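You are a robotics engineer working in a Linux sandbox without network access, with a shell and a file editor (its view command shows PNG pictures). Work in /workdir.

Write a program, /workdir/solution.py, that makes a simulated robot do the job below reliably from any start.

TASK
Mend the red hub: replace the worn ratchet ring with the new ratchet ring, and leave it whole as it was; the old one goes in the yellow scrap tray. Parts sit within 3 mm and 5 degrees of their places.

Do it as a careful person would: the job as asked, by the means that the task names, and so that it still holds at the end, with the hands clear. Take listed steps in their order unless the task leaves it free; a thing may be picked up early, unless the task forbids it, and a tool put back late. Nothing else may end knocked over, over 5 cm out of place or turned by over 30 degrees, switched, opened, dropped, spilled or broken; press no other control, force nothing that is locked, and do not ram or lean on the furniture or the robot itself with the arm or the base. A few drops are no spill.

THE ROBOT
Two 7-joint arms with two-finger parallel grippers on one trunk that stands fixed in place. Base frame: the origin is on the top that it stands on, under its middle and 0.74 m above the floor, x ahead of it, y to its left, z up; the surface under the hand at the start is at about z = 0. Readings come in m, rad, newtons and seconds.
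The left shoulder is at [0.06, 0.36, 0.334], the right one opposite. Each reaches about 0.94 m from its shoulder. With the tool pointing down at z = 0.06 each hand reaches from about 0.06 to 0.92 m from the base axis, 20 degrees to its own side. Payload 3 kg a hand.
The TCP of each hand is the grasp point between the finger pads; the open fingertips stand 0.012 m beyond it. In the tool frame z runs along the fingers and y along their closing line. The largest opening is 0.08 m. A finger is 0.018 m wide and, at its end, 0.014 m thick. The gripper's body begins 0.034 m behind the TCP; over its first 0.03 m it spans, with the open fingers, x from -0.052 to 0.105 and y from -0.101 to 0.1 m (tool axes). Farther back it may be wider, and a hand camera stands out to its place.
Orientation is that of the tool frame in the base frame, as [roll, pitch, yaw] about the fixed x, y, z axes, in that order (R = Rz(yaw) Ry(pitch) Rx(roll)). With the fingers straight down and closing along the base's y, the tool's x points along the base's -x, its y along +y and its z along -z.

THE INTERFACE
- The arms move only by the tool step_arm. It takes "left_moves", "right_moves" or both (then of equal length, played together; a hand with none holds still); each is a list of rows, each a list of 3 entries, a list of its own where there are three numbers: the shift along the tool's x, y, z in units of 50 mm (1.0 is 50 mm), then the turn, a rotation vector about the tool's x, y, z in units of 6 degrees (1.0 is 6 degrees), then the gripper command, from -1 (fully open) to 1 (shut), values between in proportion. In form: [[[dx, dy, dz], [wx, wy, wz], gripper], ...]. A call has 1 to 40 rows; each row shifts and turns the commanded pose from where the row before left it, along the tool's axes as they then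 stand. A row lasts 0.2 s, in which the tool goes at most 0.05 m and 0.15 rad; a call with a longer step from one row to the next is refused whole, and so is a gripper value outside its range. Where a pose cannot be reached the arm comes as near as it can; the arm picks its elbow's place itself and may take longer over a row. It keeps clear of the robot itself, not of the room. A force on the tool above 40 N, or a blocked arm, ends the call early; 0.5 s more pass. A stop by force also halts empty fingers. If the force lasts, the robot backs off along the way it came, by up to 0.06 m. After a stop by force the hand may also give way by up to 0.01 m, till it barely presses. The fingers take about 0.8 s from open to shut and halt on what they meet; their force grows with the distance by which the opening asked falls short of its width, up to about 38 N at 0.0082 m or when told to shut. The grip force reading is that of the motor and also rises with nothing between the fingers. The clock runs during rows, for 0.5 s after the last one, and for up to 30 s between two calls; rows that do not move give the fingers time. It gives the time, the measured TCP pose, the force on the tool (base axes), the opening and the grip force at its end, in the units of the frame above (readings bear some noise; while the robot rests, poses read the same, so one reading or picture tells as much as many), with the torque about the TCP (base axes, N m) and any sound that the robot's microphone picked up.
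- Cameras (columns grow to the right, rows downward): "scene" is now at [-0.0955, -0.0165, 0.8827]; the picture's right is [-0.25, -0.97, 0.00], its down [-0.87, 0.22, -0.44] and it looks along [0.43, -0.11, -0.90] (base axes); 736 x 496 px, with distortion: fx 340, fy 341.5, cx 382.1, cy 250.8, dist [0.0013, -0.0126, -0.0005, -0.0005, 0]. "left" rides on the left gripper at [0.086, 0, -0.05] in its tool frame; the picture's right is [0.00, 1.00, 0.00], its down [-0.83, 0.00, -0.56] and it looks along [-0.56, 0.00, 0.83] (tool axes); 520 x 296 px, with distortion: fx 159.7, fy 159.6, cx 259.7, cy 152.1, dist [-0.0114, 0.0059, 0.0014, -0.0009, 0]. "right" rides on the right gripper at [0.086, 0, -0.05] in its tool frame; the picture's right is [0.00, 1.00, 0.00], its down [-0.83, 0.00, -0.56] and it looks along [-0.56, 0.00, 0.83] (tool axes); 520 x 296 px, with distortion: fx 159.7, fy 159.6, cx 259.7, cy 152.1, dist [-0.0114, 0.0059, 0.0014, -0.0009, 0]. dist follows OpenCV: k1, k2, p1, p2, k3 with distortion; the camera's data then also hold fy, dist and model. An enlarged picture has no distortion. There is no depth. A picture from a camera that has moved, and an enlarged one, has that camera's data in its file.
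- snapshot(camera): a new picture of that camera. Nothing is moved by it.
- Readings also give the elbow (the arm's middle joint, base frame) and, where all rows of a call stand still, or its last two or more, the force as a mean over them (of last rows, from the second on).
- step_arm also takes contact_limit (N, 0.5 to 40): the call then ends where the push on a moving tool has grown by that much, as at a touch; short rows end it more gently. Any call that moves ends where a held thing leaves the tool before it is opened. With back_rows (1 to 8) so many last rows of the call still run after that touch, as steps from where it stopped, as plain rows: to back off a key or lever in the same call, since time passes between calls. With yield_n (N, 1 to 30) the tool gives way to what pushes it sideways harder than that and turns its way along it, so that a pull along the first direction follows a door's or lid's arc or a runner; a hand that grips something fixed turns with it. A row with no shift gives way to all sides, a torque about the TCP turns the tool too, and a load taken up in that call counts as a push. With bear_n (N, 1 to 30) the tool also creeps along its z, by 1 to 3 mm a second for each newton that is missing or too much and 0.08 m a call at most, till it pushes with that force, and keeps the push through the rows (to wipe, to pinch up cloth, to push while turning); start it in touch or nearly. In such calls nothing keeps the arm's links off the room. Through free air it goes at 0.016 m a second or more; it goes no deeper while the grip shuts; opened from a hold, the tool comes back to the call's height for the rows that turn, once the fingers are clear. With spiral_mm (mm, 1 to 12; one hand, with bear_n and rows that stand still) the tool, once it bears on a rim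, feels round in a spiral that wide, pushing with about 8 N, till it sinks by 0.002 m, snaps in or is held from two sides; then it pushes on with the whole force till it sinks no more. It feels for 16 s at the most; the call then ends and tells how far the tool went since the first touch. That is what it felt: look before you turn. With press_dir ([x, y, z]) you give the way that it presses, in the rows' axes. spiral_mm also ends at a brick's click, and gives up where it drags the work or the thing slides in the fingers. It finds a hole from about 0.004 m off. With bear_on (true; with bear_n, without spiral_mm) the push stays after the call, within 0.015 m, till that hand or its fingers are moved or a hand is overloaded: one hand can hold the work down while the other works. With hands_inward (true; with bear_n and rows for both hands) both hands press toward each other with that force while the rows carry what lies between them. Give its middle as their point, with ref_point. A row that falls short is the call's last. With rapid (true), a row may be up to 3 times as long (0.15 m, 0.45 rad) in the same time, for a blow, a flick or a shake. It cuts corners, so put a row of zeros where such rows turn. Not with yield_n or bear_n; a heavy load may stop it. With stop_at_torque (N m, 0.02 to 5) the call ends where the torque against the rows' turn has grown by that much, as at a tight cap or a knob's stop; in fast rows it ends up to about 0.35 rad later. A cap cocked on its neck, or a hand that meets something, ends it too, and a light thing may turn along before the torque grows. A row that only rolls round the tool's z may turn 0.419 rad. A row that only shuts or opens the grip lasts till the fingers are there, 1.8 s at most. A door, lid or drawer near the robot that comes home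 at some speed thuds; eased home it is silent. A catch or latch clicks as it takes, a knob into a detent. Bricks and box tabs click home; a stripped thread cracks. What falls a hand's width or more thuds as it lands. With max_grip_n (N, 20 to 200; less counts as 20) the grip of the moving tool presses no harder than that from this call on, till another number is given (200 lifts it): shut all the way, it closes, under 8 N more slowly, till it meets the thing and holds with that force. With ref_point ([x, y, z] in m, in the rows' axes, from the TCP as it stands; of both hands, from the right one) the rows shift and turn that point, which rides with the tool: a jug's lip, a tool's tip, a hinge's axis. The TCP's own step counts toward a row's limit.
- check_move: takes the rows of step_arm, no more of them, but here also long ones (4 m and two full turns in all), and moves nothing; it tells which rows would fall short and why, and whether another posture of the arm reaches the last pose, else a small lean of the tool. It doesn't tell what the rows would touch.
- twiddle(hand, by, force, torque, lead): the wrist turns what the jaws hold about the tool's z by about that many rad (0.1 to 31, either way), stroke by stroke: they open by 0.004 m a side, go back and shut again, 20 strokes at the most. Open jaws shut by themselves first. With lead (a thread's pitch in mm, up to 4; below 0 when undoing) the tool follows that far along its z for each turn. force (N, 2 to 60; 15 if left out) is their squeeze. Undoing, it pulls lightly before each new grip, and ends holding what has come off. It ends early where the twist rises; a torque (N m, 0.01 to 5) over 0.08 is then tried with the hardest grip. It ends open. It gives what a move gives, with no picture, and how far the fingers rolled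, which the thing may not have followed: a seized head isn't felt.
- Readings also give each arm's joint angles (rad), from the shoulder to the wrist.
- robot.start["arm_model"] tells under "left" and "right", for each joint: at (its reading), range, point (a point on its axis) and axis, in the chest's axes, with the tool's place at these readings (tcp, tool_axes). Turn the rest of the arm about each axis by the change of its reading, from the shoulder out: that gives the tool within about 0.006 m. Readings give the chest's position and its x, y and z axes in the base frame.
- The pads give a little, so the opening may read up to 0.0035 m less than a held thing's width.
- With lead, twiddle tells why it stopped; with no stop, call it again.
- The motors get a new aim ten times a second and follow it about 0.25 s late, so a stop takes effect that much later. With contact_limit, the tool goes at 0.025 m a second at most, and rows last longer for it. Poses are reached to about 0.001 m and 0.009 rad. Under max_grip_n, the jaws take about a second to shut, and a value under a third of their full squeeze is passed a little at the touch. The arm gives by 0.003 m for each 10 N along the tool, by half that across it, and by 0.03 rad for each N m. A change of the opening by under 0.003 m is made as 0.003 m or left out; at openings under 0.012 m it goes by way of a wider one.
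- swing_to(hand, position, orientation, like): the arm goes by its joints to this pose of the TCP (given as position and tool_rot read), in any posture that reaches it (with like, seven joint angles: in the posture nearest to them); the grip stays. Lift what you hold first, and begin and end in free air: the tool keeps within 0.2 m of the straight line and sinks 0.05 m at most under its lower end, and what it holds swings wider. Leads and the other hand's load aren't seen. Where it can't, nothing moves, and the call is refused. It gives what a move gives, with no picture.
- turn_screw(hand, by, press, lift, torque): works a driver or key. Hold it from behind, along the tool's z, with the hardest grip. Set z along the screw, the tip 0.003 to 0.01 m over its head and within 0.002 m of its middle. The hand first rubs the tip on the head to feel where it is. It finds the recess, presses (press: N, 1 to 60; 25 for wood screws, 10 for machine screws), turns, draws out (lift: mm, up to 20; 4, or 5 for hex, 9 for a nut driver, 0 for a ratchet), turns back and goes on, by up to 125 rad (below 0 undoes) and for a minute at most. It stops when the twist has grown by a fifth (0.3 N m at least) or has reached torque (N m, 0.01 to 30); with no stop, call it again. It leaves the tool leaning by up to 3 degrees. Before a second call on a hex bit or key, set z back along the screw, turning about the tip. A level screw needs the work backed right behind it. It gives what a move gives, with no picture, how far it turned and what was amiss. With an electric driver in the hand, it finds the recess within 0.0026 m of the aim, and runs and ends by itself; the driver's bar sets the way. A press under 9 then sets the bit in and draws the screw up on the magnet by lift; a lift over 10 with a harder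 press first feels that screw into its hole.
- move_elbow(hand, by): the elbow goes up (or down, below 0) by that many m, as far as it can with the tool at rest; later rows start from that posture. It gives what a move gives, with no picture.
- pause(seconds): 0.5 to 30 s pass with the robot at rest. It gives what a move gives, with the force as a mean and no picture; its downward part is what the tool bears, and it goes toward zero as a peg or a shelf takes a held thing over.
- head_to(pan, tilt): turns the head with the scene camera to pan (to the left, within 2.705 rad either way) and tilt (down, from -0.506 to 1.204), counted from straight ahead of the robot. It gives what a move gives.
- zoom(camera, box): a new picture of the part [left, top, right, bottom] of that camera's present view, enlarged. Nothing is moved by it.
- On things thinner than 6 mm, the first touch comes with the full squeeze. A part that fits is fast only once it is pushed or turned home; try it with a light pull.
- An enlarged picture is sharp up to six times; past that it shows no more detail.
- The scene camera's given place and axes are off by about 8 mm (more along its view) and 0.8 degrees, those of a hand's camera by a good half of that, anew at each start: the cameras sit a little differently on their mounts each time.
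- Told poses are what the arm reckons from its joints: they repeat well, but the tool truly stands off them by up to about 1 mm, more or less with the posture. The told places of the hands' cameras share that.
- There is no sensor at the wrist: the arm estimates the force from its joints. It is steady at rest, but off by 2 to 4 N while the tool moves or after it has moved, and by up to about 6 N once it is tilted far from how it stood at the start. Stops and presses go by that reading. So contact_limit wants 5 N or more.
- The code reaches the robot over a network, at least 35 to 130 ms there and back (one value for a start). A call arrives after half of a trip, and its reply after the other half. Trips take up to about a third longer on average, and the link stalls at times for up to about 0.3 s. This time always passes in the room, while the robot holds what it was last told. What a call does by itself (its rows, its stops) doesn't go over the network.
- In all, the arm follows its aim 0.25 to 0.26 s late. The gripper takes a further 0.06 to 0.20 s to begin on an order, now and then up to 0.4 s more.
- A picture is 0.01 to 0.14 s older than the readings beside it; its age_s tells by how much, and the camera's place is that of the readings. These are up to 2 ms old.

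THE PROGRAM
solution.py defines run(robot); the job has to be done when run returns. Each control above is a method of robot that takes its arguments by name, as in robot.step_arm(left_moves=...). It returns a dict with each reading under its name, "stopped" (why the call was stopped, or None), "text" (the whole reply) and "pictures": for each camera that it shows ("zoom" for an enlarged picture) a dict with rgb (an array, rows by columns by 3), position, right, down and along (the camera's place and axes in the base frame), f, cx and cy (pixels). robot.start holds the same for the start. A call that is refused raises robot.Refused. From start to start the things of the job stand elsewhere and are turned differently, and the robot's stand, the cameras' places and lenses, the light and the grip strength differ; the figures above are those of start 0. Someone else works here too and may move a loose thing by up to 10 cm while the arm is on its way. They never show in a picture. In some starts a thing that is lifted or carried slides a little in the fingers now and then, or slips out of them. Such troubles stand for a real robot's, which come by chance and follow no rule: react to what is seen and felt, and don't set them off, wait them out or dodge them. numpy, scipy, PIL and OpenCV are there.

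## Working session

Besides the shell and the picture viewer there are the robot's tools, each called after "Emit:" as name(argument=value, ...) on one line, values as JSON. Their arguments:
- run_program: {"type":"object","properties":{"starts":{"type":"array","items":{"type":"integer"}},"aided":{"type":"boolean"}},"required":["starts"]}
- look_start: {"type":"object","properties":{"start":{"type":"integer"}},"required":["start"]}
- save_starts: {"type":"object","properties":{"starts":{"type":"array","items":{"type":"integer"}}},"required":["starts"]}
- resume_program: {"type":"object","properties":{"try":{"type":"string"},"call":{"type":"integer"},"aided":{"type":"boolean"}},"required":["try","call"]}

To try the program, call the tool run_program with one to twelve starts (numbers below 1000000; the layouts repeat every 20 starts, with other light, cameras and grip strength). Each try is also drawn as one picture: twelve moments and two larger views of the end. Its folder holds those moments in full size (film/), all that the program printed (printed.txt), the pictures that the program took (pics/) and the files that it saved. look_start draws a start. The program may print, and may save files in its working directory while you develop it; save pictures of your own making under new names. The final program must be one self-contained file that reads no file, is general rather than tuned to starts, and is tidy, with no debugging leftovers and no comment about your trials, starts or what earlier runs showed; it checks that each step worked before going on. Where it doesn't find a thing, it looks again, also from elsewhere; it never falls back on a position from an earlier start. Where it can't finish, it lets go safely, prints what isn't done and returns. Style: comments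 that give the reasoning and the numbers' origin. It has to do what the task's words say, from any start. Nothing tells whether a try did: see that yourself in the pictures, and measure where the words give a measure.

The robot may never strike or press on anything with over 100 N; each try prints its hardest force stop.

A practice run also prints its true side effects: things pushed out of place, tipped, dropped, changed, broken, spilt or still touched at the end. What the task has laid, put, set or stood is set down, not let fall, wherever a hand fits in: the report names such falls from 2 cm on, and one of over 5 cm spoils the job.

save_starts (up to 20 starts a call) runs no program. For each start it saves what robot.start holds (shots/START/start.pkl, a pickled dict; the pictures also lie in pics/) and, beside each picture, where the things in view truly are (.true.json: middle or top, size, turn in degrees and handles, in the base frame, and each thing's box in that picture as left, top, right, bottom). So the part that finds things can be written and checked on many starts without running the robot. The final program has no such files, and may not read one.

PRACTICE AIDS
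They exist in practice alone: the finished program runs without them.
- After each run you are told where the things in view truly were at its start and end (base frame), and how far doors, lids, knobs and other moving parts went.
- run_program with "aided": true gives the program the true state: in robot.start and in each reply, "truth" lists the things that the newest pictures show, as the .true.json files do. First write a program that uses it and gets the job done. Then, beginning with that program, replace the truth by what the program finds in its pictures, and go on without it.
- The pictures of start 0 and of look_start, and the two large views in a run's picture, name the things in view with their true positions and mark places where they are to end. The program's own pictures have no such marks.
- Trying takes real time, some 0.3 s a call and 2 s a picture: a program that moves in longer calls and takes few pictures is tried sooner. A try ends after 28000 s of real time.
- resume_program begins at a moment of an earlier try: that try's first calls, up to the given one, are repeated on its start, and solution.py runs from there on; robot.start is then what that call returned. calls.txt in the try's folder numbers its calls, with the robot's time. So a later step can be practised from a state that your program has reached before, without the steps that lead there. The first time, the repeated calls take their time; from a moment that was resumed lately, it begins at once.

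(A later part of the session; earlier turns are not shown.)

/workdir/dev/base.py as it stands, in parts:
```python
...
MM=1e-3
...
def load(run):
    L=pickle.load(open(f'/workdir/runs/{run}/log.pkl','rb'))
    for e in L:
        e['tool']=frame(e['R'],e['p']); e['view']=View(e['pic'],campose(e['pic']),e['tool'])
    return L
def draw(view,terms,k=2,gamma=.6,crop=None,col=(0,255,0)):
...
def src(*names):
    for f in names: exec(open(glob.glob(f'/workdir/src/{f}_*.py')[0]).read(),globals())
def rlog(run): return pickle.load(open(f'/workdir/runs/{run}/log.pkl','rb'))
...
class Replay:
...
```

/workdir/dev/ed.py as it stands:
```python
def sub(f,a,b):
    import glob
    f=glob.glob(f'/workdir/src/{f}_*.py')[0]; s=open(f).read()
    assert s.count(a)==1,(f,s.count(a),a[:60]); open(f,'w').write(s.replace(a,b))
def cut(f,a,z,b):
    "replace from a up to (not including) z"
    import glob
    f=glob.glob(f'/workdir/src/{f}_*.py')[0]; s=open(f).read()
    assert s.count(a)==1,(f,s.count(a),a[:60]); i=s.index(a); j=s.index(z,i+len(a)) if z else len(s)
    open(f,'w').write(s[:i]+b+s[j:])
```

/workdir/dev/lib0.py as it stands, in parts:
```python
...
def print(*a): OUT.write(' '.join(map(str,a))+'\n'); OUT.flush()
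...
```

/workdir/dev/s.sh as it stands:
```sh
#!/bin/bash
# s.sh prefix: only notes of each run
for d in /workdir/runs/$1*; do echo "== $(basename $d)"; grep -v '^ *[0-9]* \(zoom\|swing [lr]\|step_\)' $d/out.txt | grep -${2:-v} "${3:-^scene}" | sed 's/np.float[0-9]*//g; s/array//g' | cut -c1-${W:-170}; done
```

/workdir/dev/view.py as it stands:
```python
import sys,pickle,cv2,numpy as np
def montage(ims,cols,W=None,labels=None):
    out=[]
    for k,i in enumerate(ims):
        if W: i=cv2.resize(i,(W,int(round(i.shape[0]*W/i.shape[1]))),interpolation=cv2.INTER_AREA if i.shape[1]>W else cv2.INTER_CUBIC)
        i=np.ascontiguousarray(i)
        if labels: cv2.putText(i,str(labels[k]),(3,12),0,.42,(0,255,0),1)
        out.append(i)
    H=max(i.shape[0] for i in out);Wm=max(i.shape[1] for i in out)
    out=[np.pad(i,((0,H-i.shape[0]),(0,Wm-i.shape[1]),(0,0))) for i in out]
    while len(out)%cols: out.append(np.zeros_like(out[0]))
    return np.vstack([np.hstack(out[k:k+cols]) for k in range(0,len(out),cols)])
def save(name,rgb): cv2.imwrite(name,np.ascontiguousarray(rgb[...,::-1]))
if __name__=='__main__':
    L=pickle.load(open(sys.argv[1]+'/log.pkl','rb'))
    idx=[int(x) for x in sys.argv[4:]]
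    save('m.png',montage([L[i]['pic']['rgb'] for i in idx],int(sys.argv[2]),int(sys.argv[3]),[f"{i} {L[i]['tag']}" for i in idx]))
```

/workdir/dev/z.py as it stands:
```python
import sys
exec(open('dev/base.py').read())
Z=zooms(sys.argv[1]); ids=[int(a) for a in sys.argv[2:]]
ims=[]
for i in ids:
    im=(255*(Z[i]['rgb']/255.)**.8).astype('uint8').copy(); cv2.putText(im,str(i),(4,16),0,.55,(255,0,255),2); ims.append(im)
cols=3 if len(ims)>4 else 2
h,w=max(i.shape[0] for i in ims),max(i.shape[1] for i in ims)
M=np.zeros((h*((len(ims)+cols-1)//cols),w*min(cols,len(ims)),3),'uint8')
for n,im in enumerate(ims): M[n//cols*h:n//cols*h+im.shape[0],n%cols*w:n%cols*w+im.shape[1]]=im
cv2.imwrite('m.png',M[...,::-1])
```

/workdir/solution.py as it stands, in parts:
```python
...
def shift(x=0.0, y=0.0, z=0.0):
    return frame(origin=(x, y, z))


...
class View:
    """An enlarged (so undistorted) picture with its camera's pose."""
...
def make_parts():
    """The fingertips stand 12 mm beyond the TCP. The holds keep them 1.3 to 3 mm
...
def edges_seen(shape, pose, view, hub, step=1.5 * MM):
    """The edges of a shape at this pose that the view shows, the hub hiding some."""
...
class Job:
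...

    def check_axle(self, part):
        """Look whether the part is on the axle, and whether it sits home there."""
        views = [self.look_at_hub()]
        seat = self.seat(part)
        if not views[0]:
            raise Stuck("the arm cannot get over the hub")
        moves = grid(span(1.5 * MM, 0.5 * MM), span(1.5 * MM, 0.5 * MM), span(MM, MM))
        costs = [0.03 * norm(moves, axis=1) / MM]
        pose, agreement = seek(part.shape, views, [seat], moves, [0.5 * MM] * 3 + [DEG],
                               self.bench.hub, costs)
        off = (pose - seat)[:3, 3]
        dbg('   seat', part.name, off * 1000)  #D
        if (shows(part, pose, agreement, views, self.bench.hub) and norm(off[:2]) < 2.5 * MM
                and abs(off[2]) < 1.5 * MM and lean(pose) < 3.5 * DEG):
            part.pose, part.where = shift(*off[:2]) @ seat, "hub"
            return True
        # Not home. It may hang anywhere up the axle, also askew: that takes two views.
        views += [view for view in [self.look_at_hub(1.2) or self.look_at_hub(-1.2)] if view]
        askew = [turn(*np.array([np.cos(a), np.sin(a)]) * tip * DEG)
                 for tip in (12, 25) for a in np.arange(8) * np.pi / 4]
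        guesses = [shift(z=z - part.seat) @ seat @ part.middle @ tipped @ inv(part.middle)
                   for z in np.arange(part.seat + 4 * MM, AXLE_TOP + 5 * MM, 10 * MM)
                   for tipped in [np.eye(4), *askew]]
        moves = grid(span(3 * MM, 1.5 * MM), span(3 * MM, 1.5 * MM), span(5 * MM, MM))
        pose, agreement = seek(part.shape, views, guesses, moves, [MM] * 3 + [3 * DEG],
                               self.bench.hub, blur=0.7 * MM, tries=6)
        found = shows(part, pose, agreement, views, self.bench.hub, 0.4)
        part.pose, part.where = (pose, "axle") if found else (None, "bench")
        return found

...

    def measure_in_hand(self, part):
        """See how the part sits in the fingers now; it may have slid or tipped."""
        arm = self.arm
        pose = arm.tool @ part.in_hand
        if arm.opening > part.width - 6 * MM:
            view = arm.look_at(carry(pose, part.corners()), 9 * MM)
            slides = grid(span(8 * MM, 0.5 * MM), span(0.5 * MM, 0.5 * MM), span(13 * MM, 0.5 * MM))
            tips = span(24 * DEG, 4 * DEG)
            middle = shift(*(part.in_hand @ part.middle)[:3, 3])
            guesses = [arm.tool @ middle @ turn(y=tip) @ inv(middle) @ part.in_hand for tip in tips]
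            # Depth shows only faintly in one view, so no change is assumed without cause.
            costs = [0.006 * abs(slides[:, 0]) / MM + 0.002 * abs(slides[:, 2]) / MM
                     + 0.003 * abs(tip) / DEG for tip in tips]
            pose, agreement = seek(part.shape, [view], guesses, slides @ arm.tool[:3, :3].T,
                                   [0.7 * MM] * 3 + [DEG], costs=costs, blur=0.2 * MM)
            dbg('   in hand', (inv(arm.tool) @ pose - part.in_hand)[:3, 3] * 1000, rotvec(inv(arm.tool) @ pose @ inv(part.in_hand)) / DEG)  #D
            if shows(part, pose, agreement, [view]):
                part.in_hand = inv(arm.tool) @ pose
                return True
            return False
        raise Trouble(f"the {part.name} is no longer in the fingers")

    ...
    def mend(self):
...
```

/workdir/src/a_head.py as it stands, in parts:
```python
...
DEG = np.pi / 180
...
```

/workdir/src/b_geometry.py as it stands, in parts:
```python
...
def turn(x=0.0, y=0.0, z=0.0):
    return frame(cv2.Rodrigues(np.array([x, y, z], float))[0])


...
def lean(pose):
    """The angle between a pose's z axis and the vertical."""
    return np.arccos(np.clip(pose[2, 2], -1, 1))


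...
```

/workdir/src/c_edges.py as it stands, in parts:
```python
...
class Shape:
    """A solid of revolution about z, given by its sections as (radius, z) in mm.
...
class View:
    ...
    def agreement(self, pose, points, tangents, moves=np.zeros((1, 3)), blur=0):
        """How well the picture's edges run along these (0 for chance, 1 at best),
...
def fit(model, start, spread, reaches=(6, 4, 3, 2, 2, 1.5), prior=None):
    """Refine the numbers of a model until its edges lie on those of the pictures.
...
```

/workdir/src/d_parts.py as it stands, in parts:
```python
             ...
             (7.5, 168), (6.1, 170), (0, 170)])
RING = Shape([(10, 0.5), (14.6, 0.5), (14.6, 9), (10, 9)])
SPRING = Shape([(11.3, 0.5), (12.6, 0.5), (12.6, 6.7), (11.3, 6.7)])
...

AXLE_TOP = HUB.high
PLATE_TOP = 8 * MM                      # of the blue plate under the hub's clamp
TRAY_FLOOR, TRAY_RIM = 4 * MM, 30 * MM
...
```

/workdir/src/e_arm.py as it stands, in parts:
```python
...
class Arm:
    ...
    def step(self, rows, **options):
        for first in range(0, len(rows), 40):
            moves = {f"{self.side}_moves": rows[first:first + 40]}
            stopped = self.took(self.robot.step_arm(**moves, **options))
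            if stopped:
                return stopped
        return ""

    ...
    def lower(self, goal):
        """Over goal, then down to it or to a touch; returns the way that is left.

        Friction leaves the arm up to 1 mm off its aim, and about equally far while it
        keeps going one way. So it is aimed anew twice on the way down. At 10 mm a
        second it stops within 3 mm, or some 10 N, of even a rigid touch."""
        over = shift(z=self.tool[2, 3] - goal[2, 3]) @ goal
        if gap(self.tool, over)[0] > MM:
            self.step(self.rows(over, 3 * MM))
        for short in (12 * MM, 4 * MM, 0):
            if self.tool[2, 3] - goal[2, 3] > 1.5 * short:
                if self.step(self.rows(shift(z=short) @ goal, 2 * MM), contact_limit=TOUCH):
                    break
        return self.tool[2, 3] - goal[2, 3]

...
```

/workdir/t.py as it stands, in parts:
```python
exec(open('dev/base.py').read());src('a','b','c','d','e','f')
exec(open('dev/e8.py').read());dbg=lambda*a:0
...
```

```bash
cd /workdir; dev/s.sh 013 v '^scene\|^likely new\|   free 9\|^survey hub\|   in hand\|   seat' | grep -v 'shows.* 0\.[5-9][0-9]* \(0\.[6-9]\|1 \)'; grep -n "left the tool" -B8 -A25 runs/013_start2/out.txt | grep -v zoom | cut -c1-200
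```

```text
== 013_start0
whole hub 0.7018 [ 0.3099 -0.1647  0.0001] [-0.0419 -1.4537 -8.3748 -6.2899  5.7843  3.9458] [-1.7329  3.3631  4.4308]
ring [(([ 0.216, -0.188]), (0.9119149122175907)), (([0.22 , 0.348]), (0.5034271716438912)), (([0.224, 0.408]), (0.46827198361661543)), (([ 0.364, -0.564]), (0.19678773204
   shows end cap 0.4392 0.7896 [ 0.4132 -0.083   0.0467] 0.0596
   shows freehub body 0.705 0.5757 [ 0.3093 -0.1649  0.1203] 0.4564
   free 84 1
   shows worn ring 0.4136 0.893 [ 0.4202 -0.312   0.0492] 0.7621
   in tray 0.8333
axle 0.7591 [ 0.3101 -0.1652 -0.0001] [ 0.173  -0.4531 -0.1831]
   shows new ring 0.4576 0.9375 [ 0.3103 -0.1647  0.1969] 0.3372
   thread new ring [-0.1737  0.0113 -0.5755]
   shows new ring 0.4995 0.6311 [ 0.3101 -0.1651  0.1199] 0.1696
   thread spring [ 0.2496 -0.542   0.7521]
   thread freehub body [-0.7459  0.3609  1.4752]
   thread end cap [0.0044 0.1235 2.7668]
## The hub is mended, and the worn ring lies in the scrap tray.
## cpu 20.33 calls 320
== 013_start1
whole hub 0.708 [ 0.2603 -0.2151  0.0002] [ 0.4668  0.4461  7.3561  3.7443  5.4132 -1.0617] [ 5.0174  4.2177 -0.8181]
ring [(([ 0.364, -0.124]), (0.9104644823499864)), (([0.172, 0.296]), (0.5044852120231649)), (([0.172, 0.356]), (0.46073554125808264)), (([ 0.312, -0.612]), (0.20878291625
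   shows end cap 0.4062 0.7848 [ 0.2877 -0.0886  0.045 ] 0.1406
   free 84 1
   shows freehub body 0.8014 0.5971 [ 0.2206 -0.0921  0.0001] 0.1367
   shows worn ring 0.4028 0.9164 [ 0.3684 -0.361   0.0499] 0.5283
   in tray 0.8333
axle 0.7824 [ 0.2604 -0.215   0.0001] [ 0.0616  0.011  -0.1421]
   shows new ring 0.4779 0.9323 [ 0.2595 -0.2149  0.1978] 0.1843
   thread new ring [-0.047  -0.0053  1.232 ]
   thread spring [-0.5524 -0.1827  0.3132]
   shows freehub body 0.8107 0.5721 [ 0.2207 -0.0922  0.0002] 0.1657
   thread freehub body [-0.2538  0.1108  1.4152]
   shows end cap 0.4821 0.7901 [ 0.2605 -0.2142  0.1975] 0.166
   thread end cap [ 0.21   -0.4001  2.7134]
## The hub is mended, and the worn ring lies in the scrap tray.
## cpu 18.72 calls 332
== 013_start2
whole hub 0.7292 [0.3106 0.0345 0.0003] [-2.083   2.0023 13.6357  0.8281  3.5641  0.5367] [4.5201 2.4434 0.5124]
ring [(([0.436, 0.128]), (0.8702168839769806)), (([0.224, 0.548]), (0.5437152281537393)), (([0.228, 0.608]), (0.5146716823263656)), (([ 0.276, -0.616]), (0.24798621850676
   shows end cap 0.4401 0.8053 [ 0.2203 -0.0593  0.0455] 0.2108
   free 86 1
   shows worn ring 0.4395 0.8697 [ 0.4198 -0.1074  0.0494] 0.6119
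   in tray 0.8319
axle 0.7857 [0.3109 0.0345 0.0002] [ 0.2451 -0.0151 -0.0983]
## the part slipped out of the fingers
## looking for the new ring
   shows new ring 0.5229 0 [0.3095 0.0347 0.1202] 0.04794
   shows new ring 0.5883 0 [0.3103 0.0343 0.1198] 16.7
   thread new ring [ 0.1575 -0.0342  0.5924]
   thread spring [ 0.0292 -0.3279  0.5639]
   shows freehub body 0.6242 0.5043 [0.3096 0.0342 0.1976] 0.2881
   thread freehub body [-0.8541 -0.0018  1.4826]
   thread end cap [0.0124 0.0676 2.611 ]
## The hub is mended, and the worn ring lies in the scrap tray.
## cpu 23.26 calls 473
== 013_start3
whole hub 0.757 [ 0.3097 -0.2157  0.0004] [ 1.415  -2.4301 -0.7276  6.7263  7.4869 -5.9666] [ 4.2629  2.7896 -5.094 ]
ring [(([ 0.216, -0.088]), (0.9446149485932765)), (([0.22 , 0.296]), (0.6098333832847028)), (([0.22 , 0.356]), (0.571823423320677)), (([ 0.796, -0.088]), (0.3930047619562
   shows end cap 0.43 0.7901 [ 0.392  -0.0763  0.0457] 0.1744
   shows freehub body 0.7462 0.5961 [ 0.3088 -0.2155  0.1206] 0.1744
   free 86 1
   in tray 0.8211
axle 0.7954 [ 0.3098 -0.2154  0.0002] [ 0.108   0.2908 -0.1626]
   thread new ring [-0.4577 -0.6843  0.4734]
   thread spring [ 0.769  -1.1409  3.5476]
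   thread freehub body [-0.6924 -0.1961 33.323 ]
   thread end cap [ 0.1854 -0.0976  3.1317]
## The hub is mended, and the worn ring lies in the scrap tray.
## cpu 18.28 calls 326
234-  223 step_ r 271.4 [0.4343, 0.128, 0.0595] [0.8, -0.9, 0.8] 0.0415 [0.9, 0.62, 0.02] 
235-  224 step_ r 275.4 [0.4341, 0.1281, 0.0268] [0.6, 0.0, 1.6] 0.0415 [0.9, 0.69, 0.02] 
236-  225 step_ r 277 [0.4345, 0.1275, 0.0186] [-0.3, 0.1, 0.7] 0.0415 [0.9, 0.7, 0.01] 
237-  226 step_ r 278.2 [0.4348, 0.1276, 0.014] [0.8, 0.3, 0.3] 0.0415 [0.9, 0.72, 0.02] 
238-  227 step_ r 279.9 [0.4349, 0.1276, 0.0141] [0.7, 0.3, 0.3] 0.029 [0.9, 0.72, 0.02] 
239-  228 step_ r 281.9 [0.4346, 0.1276, 0.0277] [0.9, -0.2, 0.2] 0.029 [0.9, 0.69, 0.02] 
240-  229 step_ r 283 [0.4344, 0.1272, 0.0395] [1.0, -0.4, -0.3] 0.029 [0.89, 0.66, 0.02] 
241-  230 step_ r 285.1 [0.4342, 0.1276, 0.213] [0.9, 0.3, -0.5] 0.029 [0.88, 0.33, 0.04] 
242:  231 swing r 286.8 [0.3717, 0.0857, 0.2177] [1.7, 0.9, 1.2] 0 [0.9, 0.14, 0.06] stopped (right hand): the held thing left the tool; the commanded pose heard: thud
243-## the part slipped out of the fingers
244-  233 step_ r 291.9 [0.3718, 0.0858, 0.2176] [1.7, 0.8, 1.2] 0.0426 [0.9, 0.14, 0.06] 
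245-  234 step_ r 293.7 [0.3717, 0.0853, 0.2627] [-0.3, -0.1, 0.2] 0.0426 [0.9, 0.07, 0.06] 
246-## looking for the new ring
247-  235 swing r 295.1 [0.311, 0.0346, 0.2622] [1.0, 0.6, 1.4] 0.0426 [0.91, -0.15, 0.09] 
248-  237 step_ r 296.2 [0.3105, 0.0341, 0.22] [0.6, -0.1, 1.1] 0.0426 [0.9, -0.07, 0.1] 
250-   seat new ring [-1.3469  0.153  -0.0431]
251-   shows new ring 0.5229 0 [0.3095 0.0347 0.1202] 0.04794
252-  239 swing r 298.7 [0.3105, 0.0345, 0.2195] [2.2, 0.4, 0.3] 0.0426 [0.93, -0.07, 0.08] 
254-   shows new ring 0.5883 0 [0.3103 0.0343 0.1198] 16.7
255-  241 step_ r 301.6 [0.31, 0.0338, 0.3984] [0.9, 0.2, -1.1] 0.0426 [0.97, -0.29, 0.03] 
256-  242 swing r 302.9 [0.2898, 0.0814, 0.3995] [0.2, -0.1, 0.9] 0.0426 [0.96, -0.15, 0.08] 
257-  243 swing r 304.3 [0.2627, 0.1285, 0.3993] [0.8, -0.9, 2.1] 0.0426 [0.96, -0.02, 0.12] 
258-  244 swing r 305.8 [0.2323, 0.174, 0.3985] [0.4, -0.1, 2.0] 0.0426 [1.16, 0.11, -0.04] 
263-  249 swing r 307.4 [0.3091, 0.1921, 0.4069] [-1.4, 1.0, 3.7] 0.0426 [1.0, 0.29, 0.02] 
264-  250 swing r 308.6 [0.3877, 0.1922, 0.4065] [0.1, 0.7, 1.3] 0.0426 [0.92, 0.46, -0.0] 
265-  251 swing r 309.8 [0.4625, 0.1738, 0.3983] [1.1, 0.6, 2.6] 0.0426 [0.83, 0.64, -0.02] 
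```

```bash
cd /workdir && grep -n "thread freehub" -B12 -A6 runs/013_start3/out.txt | grep -v zoom | cut -c1-200;  grep "thread freehub" -B4 runs/013_start[012]/out.txt | cut -c17-150; python3 - <<'EOF'
exec(open('dev/base.py').read())
L=rlog('013_start3')
for i,(n,k,o) in enumerate(L):
    if n=='step_arm' and k.get('contact_limit',0)>10 and i>270 and i<305: print(i,k['contact_limit'],o['text'][:420].replace('\n',' | '))
EOF
grep -n "shows new ring" -B1 runs/013_start2/out.txt | cut -c1-120
```

```text
288-  268 swing l 367 [0.2528, -0.1898, 0.2241] [-2.1, 0.9, -1.2] 0.0347 [1.2, 0.23, 0.03] 
289-  269 swing l 368.2 [0.3106, -0.2146, 0.2222] [-2.4, 1.4, -0.2] 0.0347 [1.14, 0.35, 0.02] 
291-   in hand [ 1.0512  0.202  -0.7614] [-0.1534  0.4459 -0.0016]
292-   shows freehub body 0.6701 0.6211 [ 0.3085 -0.2145  0.1986] 0.5741
293-  271 step_ l 370.7 [0.3116, -0.2156, 0.222] [-2.6, 0.7, 2.0] 0.0347 [1.14, 0.35, 0.02] 
294-  272 step_ l 372.7 [0.3116, -0.2156, 0.209] [-1.1, 0.8, 0.3] 0.0347 [1.15, 0.37, 0.02] 
295-  273 step_ l 374.3 [0.3119, -0.2158, 0.2011] [-1.4, -0.1, 0.8] 0.0347 [1.14, 0.38, 0.02] 
296-  274 step_ l 375.4 [0.3121, -0.215, 0.1971] [-0.3, 1.3, -0.3] 0.0347 [1.14, 0.39, 0.02] 
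297-  275 step_ l 378.7 [0.3116, -0.2157, 0.177] [-1.6, -1.0, -0.1] 0.0347 [1.14, 0.42, 0.02] stopped in row 14 (left hand): the force on the tool changed by as muc
298-  276 step_ l 380.4 [0.3111, -0.2159, 0.1765] [-1.0, 1.1, 0.3] 0.0347 [1.14, 0.42, 0.02] stopped in row 6 (left hand): the force on the tool changed by as much
299-  277 step_ l 382.3 [0.311, -0.2157, 0.1762] [-0.2, 1.3, -0.5] 0.0347 [1.14, 0.42, 0.02] stopped in row 6 (left hand): the force on the tool changed by as much
300:   thread freehub body [-0.6924 -0.1961 33.323 ]
301-  278 step_ l 383.3 [0.3121, -0.2157, 0.1759] [-0.5, 0.8, -0.8] 0.0467 [1.14, 0.42, 0.02] 
302-  279 step_ l 385.1 [0.3117, -0.2156, 0.2213] [-1.2, 0.2, -0.3] 0.0467 [1.13, 0.35, 0.03] 
303-  280 swing l 385.9 [0.3098, -0.2147, 0.2211] [-0.5, 0.1, -1.0] 0.0467 [1.13, 0.35, 0.03] 
305-   seat freehub body [-1.1336  0.0462  0.3434]
306-   shows freehub body 0.7606 0.6062 [ 0.3087 -0.2153  0.1206] 0.2179
out.txt-  270 step_ l 354.2 [0.3118, -0.1651, 0.1962] [1.6, 0.1, 0.1] 0.0346 [1.11, 0.27, 0.01] 
out.txt-  271 step_ l 357.3 [0.3107, -0.1652, 0.1762] [0.2, 0.4, 0.5] 0.0346 [1.11, 0.31, 0.01] stopped in row 13 (left hand): the for
out.txt-  272 step_ l 358.7 [0.3107, -0.1652, 0.1757] [0.3, -0.2, -0.2] 0.0346 [1.11, 0.31, 0.01] stopped in row 4 (left hand): the fo
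out.txt-  273 step_ l 362.7 [0.3107, -0.1648, 0.1441] [-2.7, -0.2, 1.1] 0.0346 [1.11, 0.36, 0.02] 
out.txt:   thread freehub body [-0.7459  0.3609  1.4752]

out.txt-  280 step_ l 392.4 [0.2615, -0.2146, 0.2079] [-1.9, -2.2, 0.0] 0.0347 [1.21, 0.32, 0.03] 
out.txt-  281 step_ l 393.8 [0.2616, -0.2147, 0.1997] [-2.2, -4.2, -0.1] 0.0347 [1.21, 0.34, 0.03] 
out.txt-  282 step_ l 394.8 [0.2614, -0.2157, 0.1965] [-1.4, -2.8, 0.7] 0.0347 [1.22, 0.34, 0.02] 
out.txt-  283 step_ l 400.9 [0.2609, -0.2149, 0.1434] [-3.8, -1.2, 0.8] 0.0347 [1.21, 0.43, 0.03] 
out.txt:   thread freehub body [-0.2538  0.1108  1.4152]

out.txt-  424 step_ r 532.3 [0.3124, 0.034, 0.1981] [1.0, -0.2, 1.4] 0.0348 [1.02, -0.03, -0.02] 
out.txt-  425 step_ r 535.5 [0.3114, 0.0346, 0.1773] [0.3, 0.5, 1.5] 0.0348 [1.02, 0.02, -0.01] stopped in row 13 (right hand): the fo
out.txt-  426 step_ r 536.9 [0.3112, 0.0345, 0.1772] [0.4, -0.7, 1.2] 0.0348 [1.01, 0.02, -0.01] stopped in row 4 (right hand): the fo
out.txt-  427 step_ r 540.9 [0.311, 0.0345, 0.1449] [-3.0, 0.3, 4.0] 0.0348 [1.01, 0.1, -0.0] 
out.txt:   thread freehub body [-0.8541 -0.0018  1.4826]
276 14 time: 380.4 | left_position: [0.3111, -0.2159, 0.1765] | left_tool_rot: [-3.135, 0.007, 3.14] | left_force: [-1.0, 1.1, 0.3] | left_torque: [-0.23, 0.09, -0.03] | left_opening: 0.0347 | left_grip_force: 32.8 | left_joint angles: [1.14, 0.419, 0.023, 1.916, -0.017, 0.798, 1.171] | left_elbow: [0.1438, 0.1739, 0.589] | right_position: [0.0891, -0.7781, 0.4798] | right_tool_rot: [-3.142, 0.002, 1.641] | right_force: [0.3, -1.3, 0.7] | right_to
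277 22 time: 382.3 | left_position: [0.311, -0.2157, 0.1762] | left_tool_rot: [-3.135, 0.007, 3.14] | left_force: [-0.2, 1.3, -0.5] | left_torque: [-0.32, 0.02, 0.04] | left_opening: 0.0347 | left_grip_force: 33.1 | left_joint angles: [1.138, 0.421, 0.024, 1.916, -0.017, 0.798, 1.171] | left_elbow: [0.1438, 0.1739, 0.589] | right_position: [0.0891, -0.7781, 0.4798] | right_tool_rot: [-3.142, 0.002, 1.641] | right_force: [-0.1, -1.0, 0.5] | right_t
89-  91 zoom
90:   shows new ring 0.7398 0.8655 [0.4337 0.1281 0.0004] 1.02
--
232-  222 zoom
233:   shows new ring 0.6462 1 [ 0.4346  0.1278 -0.0001] 0.1225
--
250-   seat new ring [-1.3469  0.153  -0.0431]
251:   shows new ring 0.5229 0 [0.3095 0.0347 0.1202] 0.04794
--
253-  240 zoom
254:   shows new ring 0.5883 0 [0.3103 0.0343 0.1198] 16.7
--
299-  285 zoom
300:   shows new ring 0.7774 0.7458 [0.4214 0.0821 0.0007] 0.4926
--
325-  313 zoom
326:   shows new ring 0.7246 1 [ 0.4211  0.0826 -0.    ] 0.1148
--
340-   in hand [-0.1397 -0.0924 -0.4513] [ 0.5563 -0.5073 -0.0013]
341:   shows new ring 0.5311 0.9362 [0.4325 0.1239 0.0452] 0.7652
--
348-  334 zoom
349:   shows new ring 0.7303 1 [ 0.4324  0.1244 -0.    ] 0.09361
--
366-  353 zoom
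367:   shows new ring 0.6674 0.9987 [ 0.4326  0.1234 -0.0001] 0.2128
--
379-   in hand [ 0.4534  0.0508 -0.5466] [-0.187   0.3757 -0.0006]
380:   shows new ring 0.561 1 [0.3098 0.0343 0.1996] 0.5883
--
392-   seat new ring [-0.1057 -0.038   0.0259]
393:   shows new ring 0.5377 0.6057 [0.3108 0.0345 0.1202] 0.07651
```

```bash
cd /workdir && cat >> dev/base.py <<'EOF'
def collect(run,stop=None,code=None):
    "replay a run with its own code; every call of shows is recorded"
    g={'dbg':lambda *a:None,'print':lambda *a:None}
    s=open(code or f'/workdir/runs/{run}/solution.py').read().split('# ---- dev only')[0]; exec(s,g)
    rec=[]; old=g['shows']; r=Replay(run,stop); job=g['Job'](r)
    def shows(part,pose,agreement,views,*a,**k):
        ok=old(part,pose,agreement,views,*a,**k)
        rec.append(dict(run=run,i=r.i,name=part.name,pose=pose,ag=agreement,ok=ok,by=sys._getframe(1).f_code.co_name,hub=job.bench.hub.copy(),pred=part.in_hand,
            views=[(dict(rgb=v.rgb,f=v.focal,cx=v.middle[0],cy=v.middle[1]),v.camera,v.tool,v.grey) for v in views]))
        return ok
    g['shows']=shows
    try: job.mend()
    except (Replay.End,g['Stuck']) as e: pass
    for e in rec: e['axle']=job.bench.hub
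    return rec,job,g
def mk(t):
    v=View(t[0],t[1],t[2]); v.grey=t[3]; return v
EOF
cat > dev/col.py <<'EOF'
exec(open('dev/base.py').read())
import os
for run in sys.argv[1:]:
    rec,job,g=collect(run); pickle.dump(rec,open(f'runs/{run}/rec.pkl','wb')); print(run,len(rec),rec[-1]['i'])
EOF
(python3 dev/col.py 012_start1 012_start6 013_start0 & python3 dev/col.py 013_start1 013_start2 013_start3; wait) 2>&1 | tail
cat > dev/ov.py <<'EOF'
exec(open('dev/base.py').read()); src('a','b','c','d')
R=[e for r in sys.argv[2:] for e in pickle.load(open(f'runs/{r}/rec.pkl','rb'))]
P={p.name:p for p in make_parts()}
ims=[];lab=[]
for e in R:
    if sys.argv[1] in e['name'] and e['by'] in('check_axle','measure_in_hand','check'):
        v=mk(e['views'][0]); p=P[e['name']]; pose=e['pose']
        if e['by']=='check_axle': pose=e['axle']@shift(z=p.seat)
        pts,_=edges_seen(p.shape,pose,v,e['axle'],2.5*MM)
        ims.append(draw(v,[(inv(v.camera)@pose,pts)],k=2,gamma=.5,crop=(500,480))); lab.append(f"{e['run']} {e['i']} {e['by']}")
save('m.png',montage(ims[:6],3,None,lab))
EOF
python3 dev/ov.py body 013_start3
```

```text
012_start1 24 346
012_start6 25 340
013_start0 25 310
013_start1 25 322
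013_start2 32 465
013_start3 25 316
```

View /workdir/m.png

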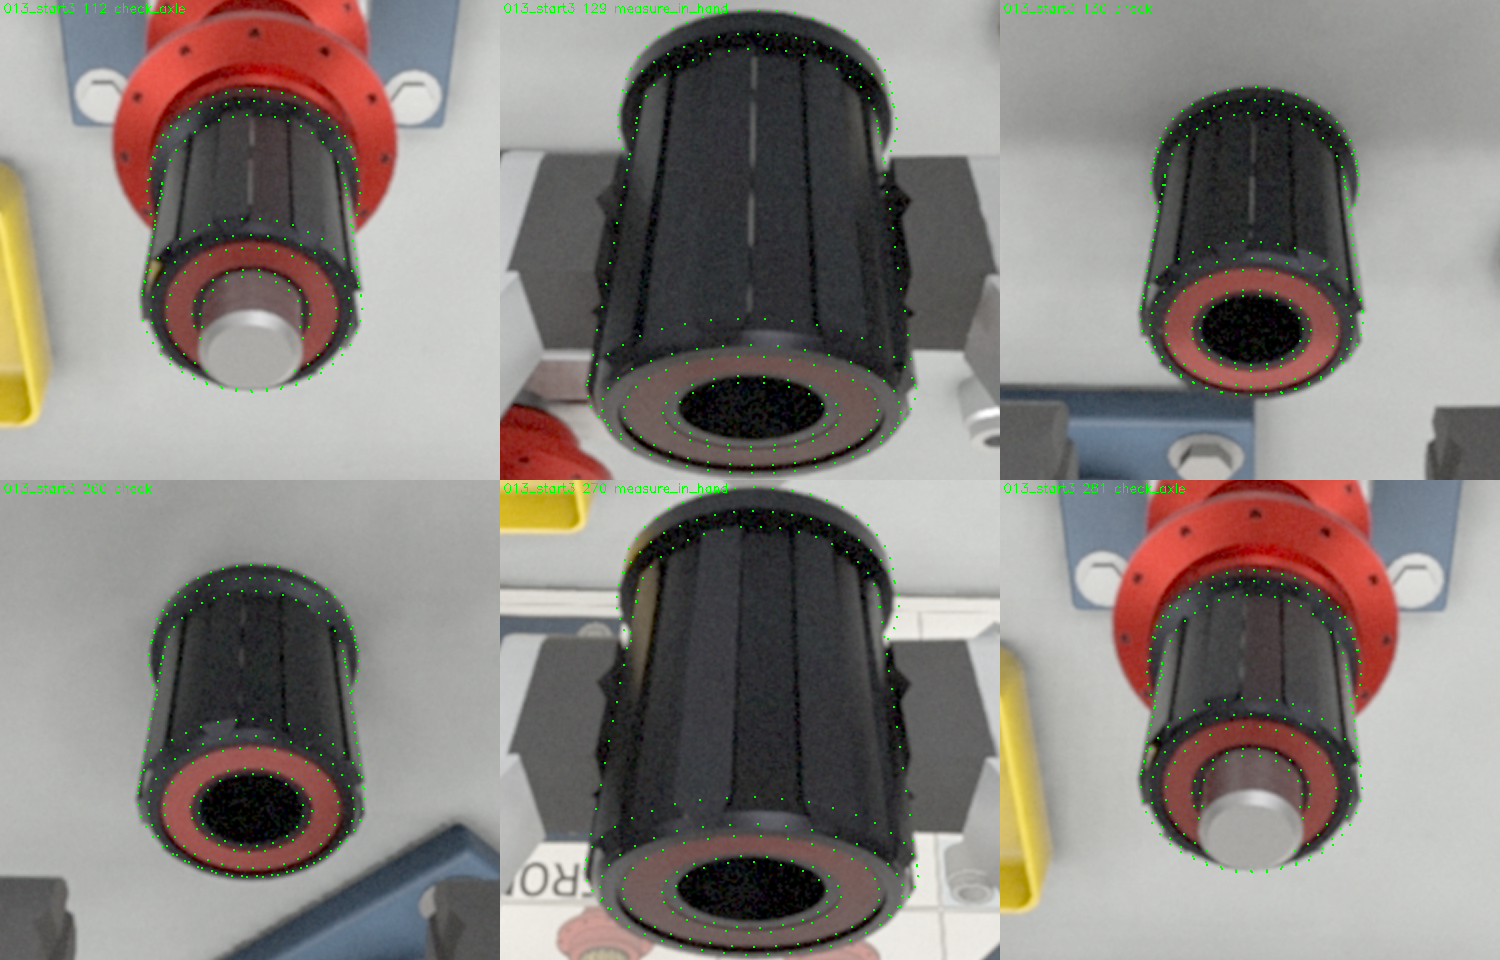

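```bash
cd /workdir && cat > dev/prof.py <<'EOF'
exec(open('dev/base.py').read()); src('a','b','c','d')
R=[e for f in sorted(glob.glob('runs/01[2-9]*/rec.pkl')) for e in pickle.load(open(f,'rb')) if e['ok']]
P={p.name:p for p in make_parts()}
for key in sys.argv[1:]:
    E=[e for e in R if key in e['name'] and e['by'] in('check_axle','measure_in_hand','check') and lean(e['pose'])<.1][:40]
    p=P[E[0]['name']]; sec=p.shape.sections[0].copy(); K=len(sec)
    items=[]
    for e in E:
        v=mk(e['views'][0]); pose=e['pose']
        if e['by']=='check_axle': pose=e['axle']@shift(z=p.seat); sp=[.3*MM,.3*MM,.15*MM,.2*DEG,.2*DEG]
        elif e['by']=='check': pose=shift(*pose[:2,3],0.004*(pose[2,3]>.002)); sp=[2*MM,2*MM,.2*MM,.2*DEG,.2*DEG]
        else: sp=[1*MM,1*MM,1*MM,.5*DEG,.5*DEG]
        pts,tan=edges_seen(p.shape,pose,v,e['axle'])
        rz=np.c_[np.hypot(pts[:,0],pts[:,1]),pts[:,2]]; W=np.zeros((len(pts),K))
        for n,q in enumerate(rz):
            best=9
            for k in range(K):
                a,b=sec[k],sec[(k+1)%K]; t=np.clip((q-a)@(b-a)/((b-a)@(b-a)),0,1); d=norm(a+t*(b-a)-q)
                if d<best: best=d; W[n]=0; W[n,k]=1-t; W[n,(k+1)%K]+=t
        items.append((v,pose,pts[:,:2]/rz[:,:1],W,tan,sp,e['by']))
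    def model(x):
        s=sec+x[:2*K].reshape(K,2); out=[]
        for n,(v,pose,u,W,tan,sp,by) in enumerate(items):
            d=x[2*K+5*n:2*K+5*n+5]; rz=W@s
            out.append((v,inv(v.camera)@shift(*d[:3])@pose@turn(*d[3:]),np.c_[u*rz[:,:1],rz[:,1]],tan))
        return out
    spread=np.r_[[.4*MM]*(2*K),np.concatenate([it[5] for it in items])]
    x=fit(model,np.zeros(len(spread)),spread,reaches=(4,3,3,2,2,2))
    print(key,len(E),[tuple(map(float,q)) for q in np.round((sec+x[:2*K].reshape(K,2))*1000,1)])
    print('   seen',sum(it[3].sum(0) for it in items).round())
    for by in('check_axle','check','measure_in_hand'):
        idx=[n for n,it in enumerate(items) if it[6]==by]; m0=model(0*x); m1=model(x)
        print('  ',by,np.mean([x[2*K+5*n:2*K+5*n+3] for n in idx],0)*1000,*[round(float(np.mean([m[n][0].agreement(*m[n][1:]) for n in idx])),3) for m in(m0,m1)])
EOF
(python3 dev/prof.py body cap & python3 dev/prof.py spring new worn; wait)
```

```text
spring 36 [(11.7, -0.2), (12.6, 0.5), (12.6, 6.4), (11.3, 6.7)]
   seen [ 676. 1122. 1876. 1557.]
   check_axle [-0.09 -0.07 -0.01] 0.677 0.713
   check [-0.03  0.13 -0.01] 0.671 0.677
   measure_in_hand [ 0.13 -0.01  0.16] 0.678 0.714
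new 22 [(10.2, -0.1), (14.6, 0.6), (15.0, 8.8), (9.9, 8.9)]
   seen [ 275.  811. 1413.  812.]
   check_axle [-0.13 -0.04 -0.02] 0.509 0.547
   check [ 0.06  0.02 -0.02] 0.693 0.706
   measure_in_hand [-0.38  0.05  0.4 ] 0.508 0.552
worn 18 [(10.2, -0.2), (14.9, 0.8), (15.0, 8.6), (9.9, 8.7)]
   seen [ 208.  666. 1142.  648.]
   check_axle [-0.22 -0.03 -0.02] 0.446 0.508
   check [ 0.15  0.14 -0.01] 0.619 0.667
   measure_in_hand [0.03 0.19 0.11] 0.431 0.458
body 36 [(16.0, -0.0), (19.9, -0.4), (19.9, 3.4), (16.8, 3.3), (17.5, 38.5), (15.6, 40.6), (13.4, 40.1), (9.2, 40.1), (7.8, 39.6), (7.9, 17.0), (16.0, 17.0)]
   seen [   4. 1547. 1944. 2135. 3164. 2304. 1890. 1220. 1032.    0.    0.]
   check_axle [-0.35 -0.04 -0.1 ] 0.69 0.769
   check [0.   0.02 0.14] 0.758 0.789
   measure_in_hand [ 0.46  0.09 -0.39] 0.609 0.71
cap 33 [(7.8, 0.2), (11.1, -0.2), (11.1, 10.9), (9.5, 11.9), (9.6, 15.9), (5.9, 15.9), (5.8, 10.1), (7.6, 10.0)]
   seen [  33. 1040. 1209.  766. 1386.  825.  303.    0.]
   check_axle [0.04 0.05 0.04] 0.677 0.726
   check [-0.02 -0.06 -0.03] 0.632 0.651
   measure_in_hand [ 0.32  0.06 -0.1 ] 0.477 0.641
```

```bash
cd /workdir && python3 - <<'EOF'
exec(open('dev/ed.py').read())
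cut('d','RING = Shape(','\nAXLE_TOP','''RING = Shape([(10.2, 0), (14.8, 0.7), (15, 8.7), (9.9, 8.8)])
SPRING = Shape([(11.7, 0), (12.6, 0.5), (12.6, 6.4), (11.3, 6.7)])
BODY = Shape([(16, 0), (19.9, -0.3), (19.9, 3.5), (16.8, 3.4), (17.5, 38.5), (15.6, 40.5),
              (13.4, 40.1), (9.2, 40.1), (7.8, 39.6), (7.8, 17), (16, 17)])
CAP = Shape([(7.7, 0), (11.1, 0), (11.1, 11), (9.5, 12), (9.6, 16), (5.9, 16), (5.9, 10), (7.7, 10)])
''')
EOF
(python3 dev/prof.py body cap & python3 dev/prof.py spring new worn; wait) | grep -v seen
```

```text
spring 36 [(11.7, -0.2), (12.6, 0.5), (12.6, 6.4), (11.3, 6.7)]
   check_axle [-0.09 -0.07 -0.01] 0.677 0.713
   check [-0.03  0.13 -0.01] 0.671 0.677
   measure_in_hand [ 0.13 -0.01  0.16] 0.678 0.714
new 22 [(10.2, -0.1), (14.6, 0.6), (15.0, 8.8), (9.9, 8.9)]
   check_axle [-0.13 -0.04 -0.02] 0.509 0.547
   check [ 0.06  0.02 -0.02] 0.693 0.706
   measure_in_hand [-0.38  0.05  0.4 ] 0.508 0.552
worn 18 [(10.2, -0.2), (14.9, 0.8), (15.0, 8.6), (9.9, 8.7)]
   check_axle [-0.22 -0.03 -0.02] 0.446 0.508
   check [ 0.15  0.14 -0.01] 0.619 0.667
   measure_in_hand [0.03 0.19 0.11] 0.431 0.458
body 36 [(16.0, -0.0), (19.9, -0.4), (19.9, 3.4), (16.8, 3.3), (17.5, 38.5), (15.6, 40.6), (13.4, 40.1), (9.2, 40.1), (7.8, 39.6), (7.9, 17.0), (16.0, 17.0)]
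   check_axle [-0.35 -0.04 -0.1 ] 0.69 0.769
   check [0.   0.02 0.14] 0.758 0.789
   measure_in_hand [ 0.46  0.09 -0.39] 0.609 0.71
cap 33 [(7.8, 0.2), (11.1, -0.2), (11.1, 10.9), (9.5, 11.9), (9.6, 15.9), (5.9, 15.9), (5.8, 10.1), (7.6, 10.0)]
   check_axle [0.04 0.05 0.04] 0.677 0.726
   check [-0.02 -0.06 -0.03] 0.632 0.651
   measure_in_hand [ 0.32  0.06 -0.1 ] 0.477 0.641Traceback (most recent call last):
  File "<stdin>", line 2, in <module>
  File "<string>", line 9, in cut
AssertionError: ('/workdir/src/d_parts.py', 2, 'RING = Shape(')
```

```bash
cd /workdir && python3 - <<'EOF'
exec(open('dev/ed.py').read())
cut('d','\nRING = Shape(','\nAXLE_TOP','''
RING = Shape([(10.2, 0), (14.8, 0.7), (15, 8.7), (9.9, 8.8)])
SPRING = Shape([(11.7, 0), (12.6, 0.5), (12.6, 6.4), (11.3, 6.7)])
BODY = Shape([(16, 0), (19.9, -0.3), (19.9, 3.5), (16.8, 3.4), (17.5, 38.5), (15.6, 40.5),
              (13.4, 40.1), (9.2, 40.1), (7.8, 39.6), (7.8, 17), (16, 17)])
CAP = Shape([(7.7, 0), (11.1, 0), (11.1, 11), (9.5, 12), (9.6, 16), (5.9, 16), (5.9, 10), (7.7, 10)])
''')
EOF
(python3 dev/prof.py body cap & python3 dev/prof.py spring new worn; wait) | grep -v seen; python3 dev/z.py 013_start2 284 285 313 90 91 222
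```

```text
spring 36 [(11.9, -0.4), (12.7, 0.5), (12.6, 6.3), (11.3, 6.6)]
   check_axle [-0.07 -0.07 -0.  ] 0.681 0.716
   check [-0.04  0.18 -0.01] 0.667 0.682
   measure_in_hand [0.15 0.01 0.23] 0.691 0.733
new 22 [(10.2, -0.3), (14.6, 0.4), (15.0, 8.7), (9.9, 8.8)]
   check_axle [-0.1  -0.04 -0.01] 0.538 0.558
   check [ 0.17  0.02 -0.02] 0.717 0.715
   measure_in_hand [-0.34  0.05  0.5 ] 0.488 0.543
worn 18 [(10.4, -0.4), (15.0, 0.7), (15.0, 8.4), (10.0, 8.7)]
   check_axle [-0.18 -0.06 -0.02] 0.453 0.501
   check [ 0.2   0.17 -0.01] 0.661 0.66
   measure_in_hand [0.16 0.21 0.08] 0.408 0.454
body 36 [(16.2, 0.1), (19.9, -0.6), (19.9, 3.3), (16.8, 3.0), (17.5, 38.4), (15.6, 40.5), (13.4, 40.0), (9.2, 40.0), (7.8, 39.5), (7.8, 17.0), (16.0, 17.0)]
   check_axle [-0.27 -0.04 -0.09] 0.725 0.771
   check [0.02 0.07 0.15] 0.783 0.79
   measure_in_hand [ 0.52  0.12 -0.31] 0.658 0.709
cap 33 [(7.9, 0.2), (11.1, -0.1), (11.1, 11.0), (9.5, 12.0), (9.6, 16.0), (5.9, 16.0), (5.8, 10.2), (7.7, 10.0)]
   check_axle [-0.01  0.05  0.03] 0.709 0.732
   check [-0.05 -0.09 -0.04] 0.633 0.65
   measure_in_hand [ 0.29  0.04 -0.15] 0.623 0.64Traceback (most recent call last):
  File "/workdir/dev/z.py", line 6, in <module>
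    im=(255*(Z[i]['rgb']/255.)**.8).astype('uint8').copy(); cv2.putText(im,str(i),(4,16),0,.55,(255,0,255),2); ims.append(im)
             ~^^^
KeyError: 284
```

```bash
cd /workdir && python3 - <<'EOF'
exec(open('dev/ed.py').read())
cut('d','\nRING = Shape(','\nAXLE_TOP','''
RING = Shape([(10.3, -0.3), (14.8, 0.5), (15, 8.6), (9.9, 8.8)])
SPRING = Shape([(11.8, -0.3), (12.6, 0.5), (12.6, 6.3), (11.3, 6.6)])
BODY = Shape([(16, 0), (19.9, -0.5), (19.9, 3.3), (16.8, 3.1), (17.5, 38.4), (15.6, 40.5),
              (13.4, 40), (9.2, 40), (7.8, 39.5), (7.8, 17), (16, 17)])
CAP = Shape([(7.8, 0), (11.1, 0), (11.1, 11), (9.5, 12), (9.6, 16), (5.9, 16), (5.9, 10), (7.8, 10)])
''')
EOF
python3 dev/z.py 013_start2 285 313 91 222
```

```text
(no output)
```

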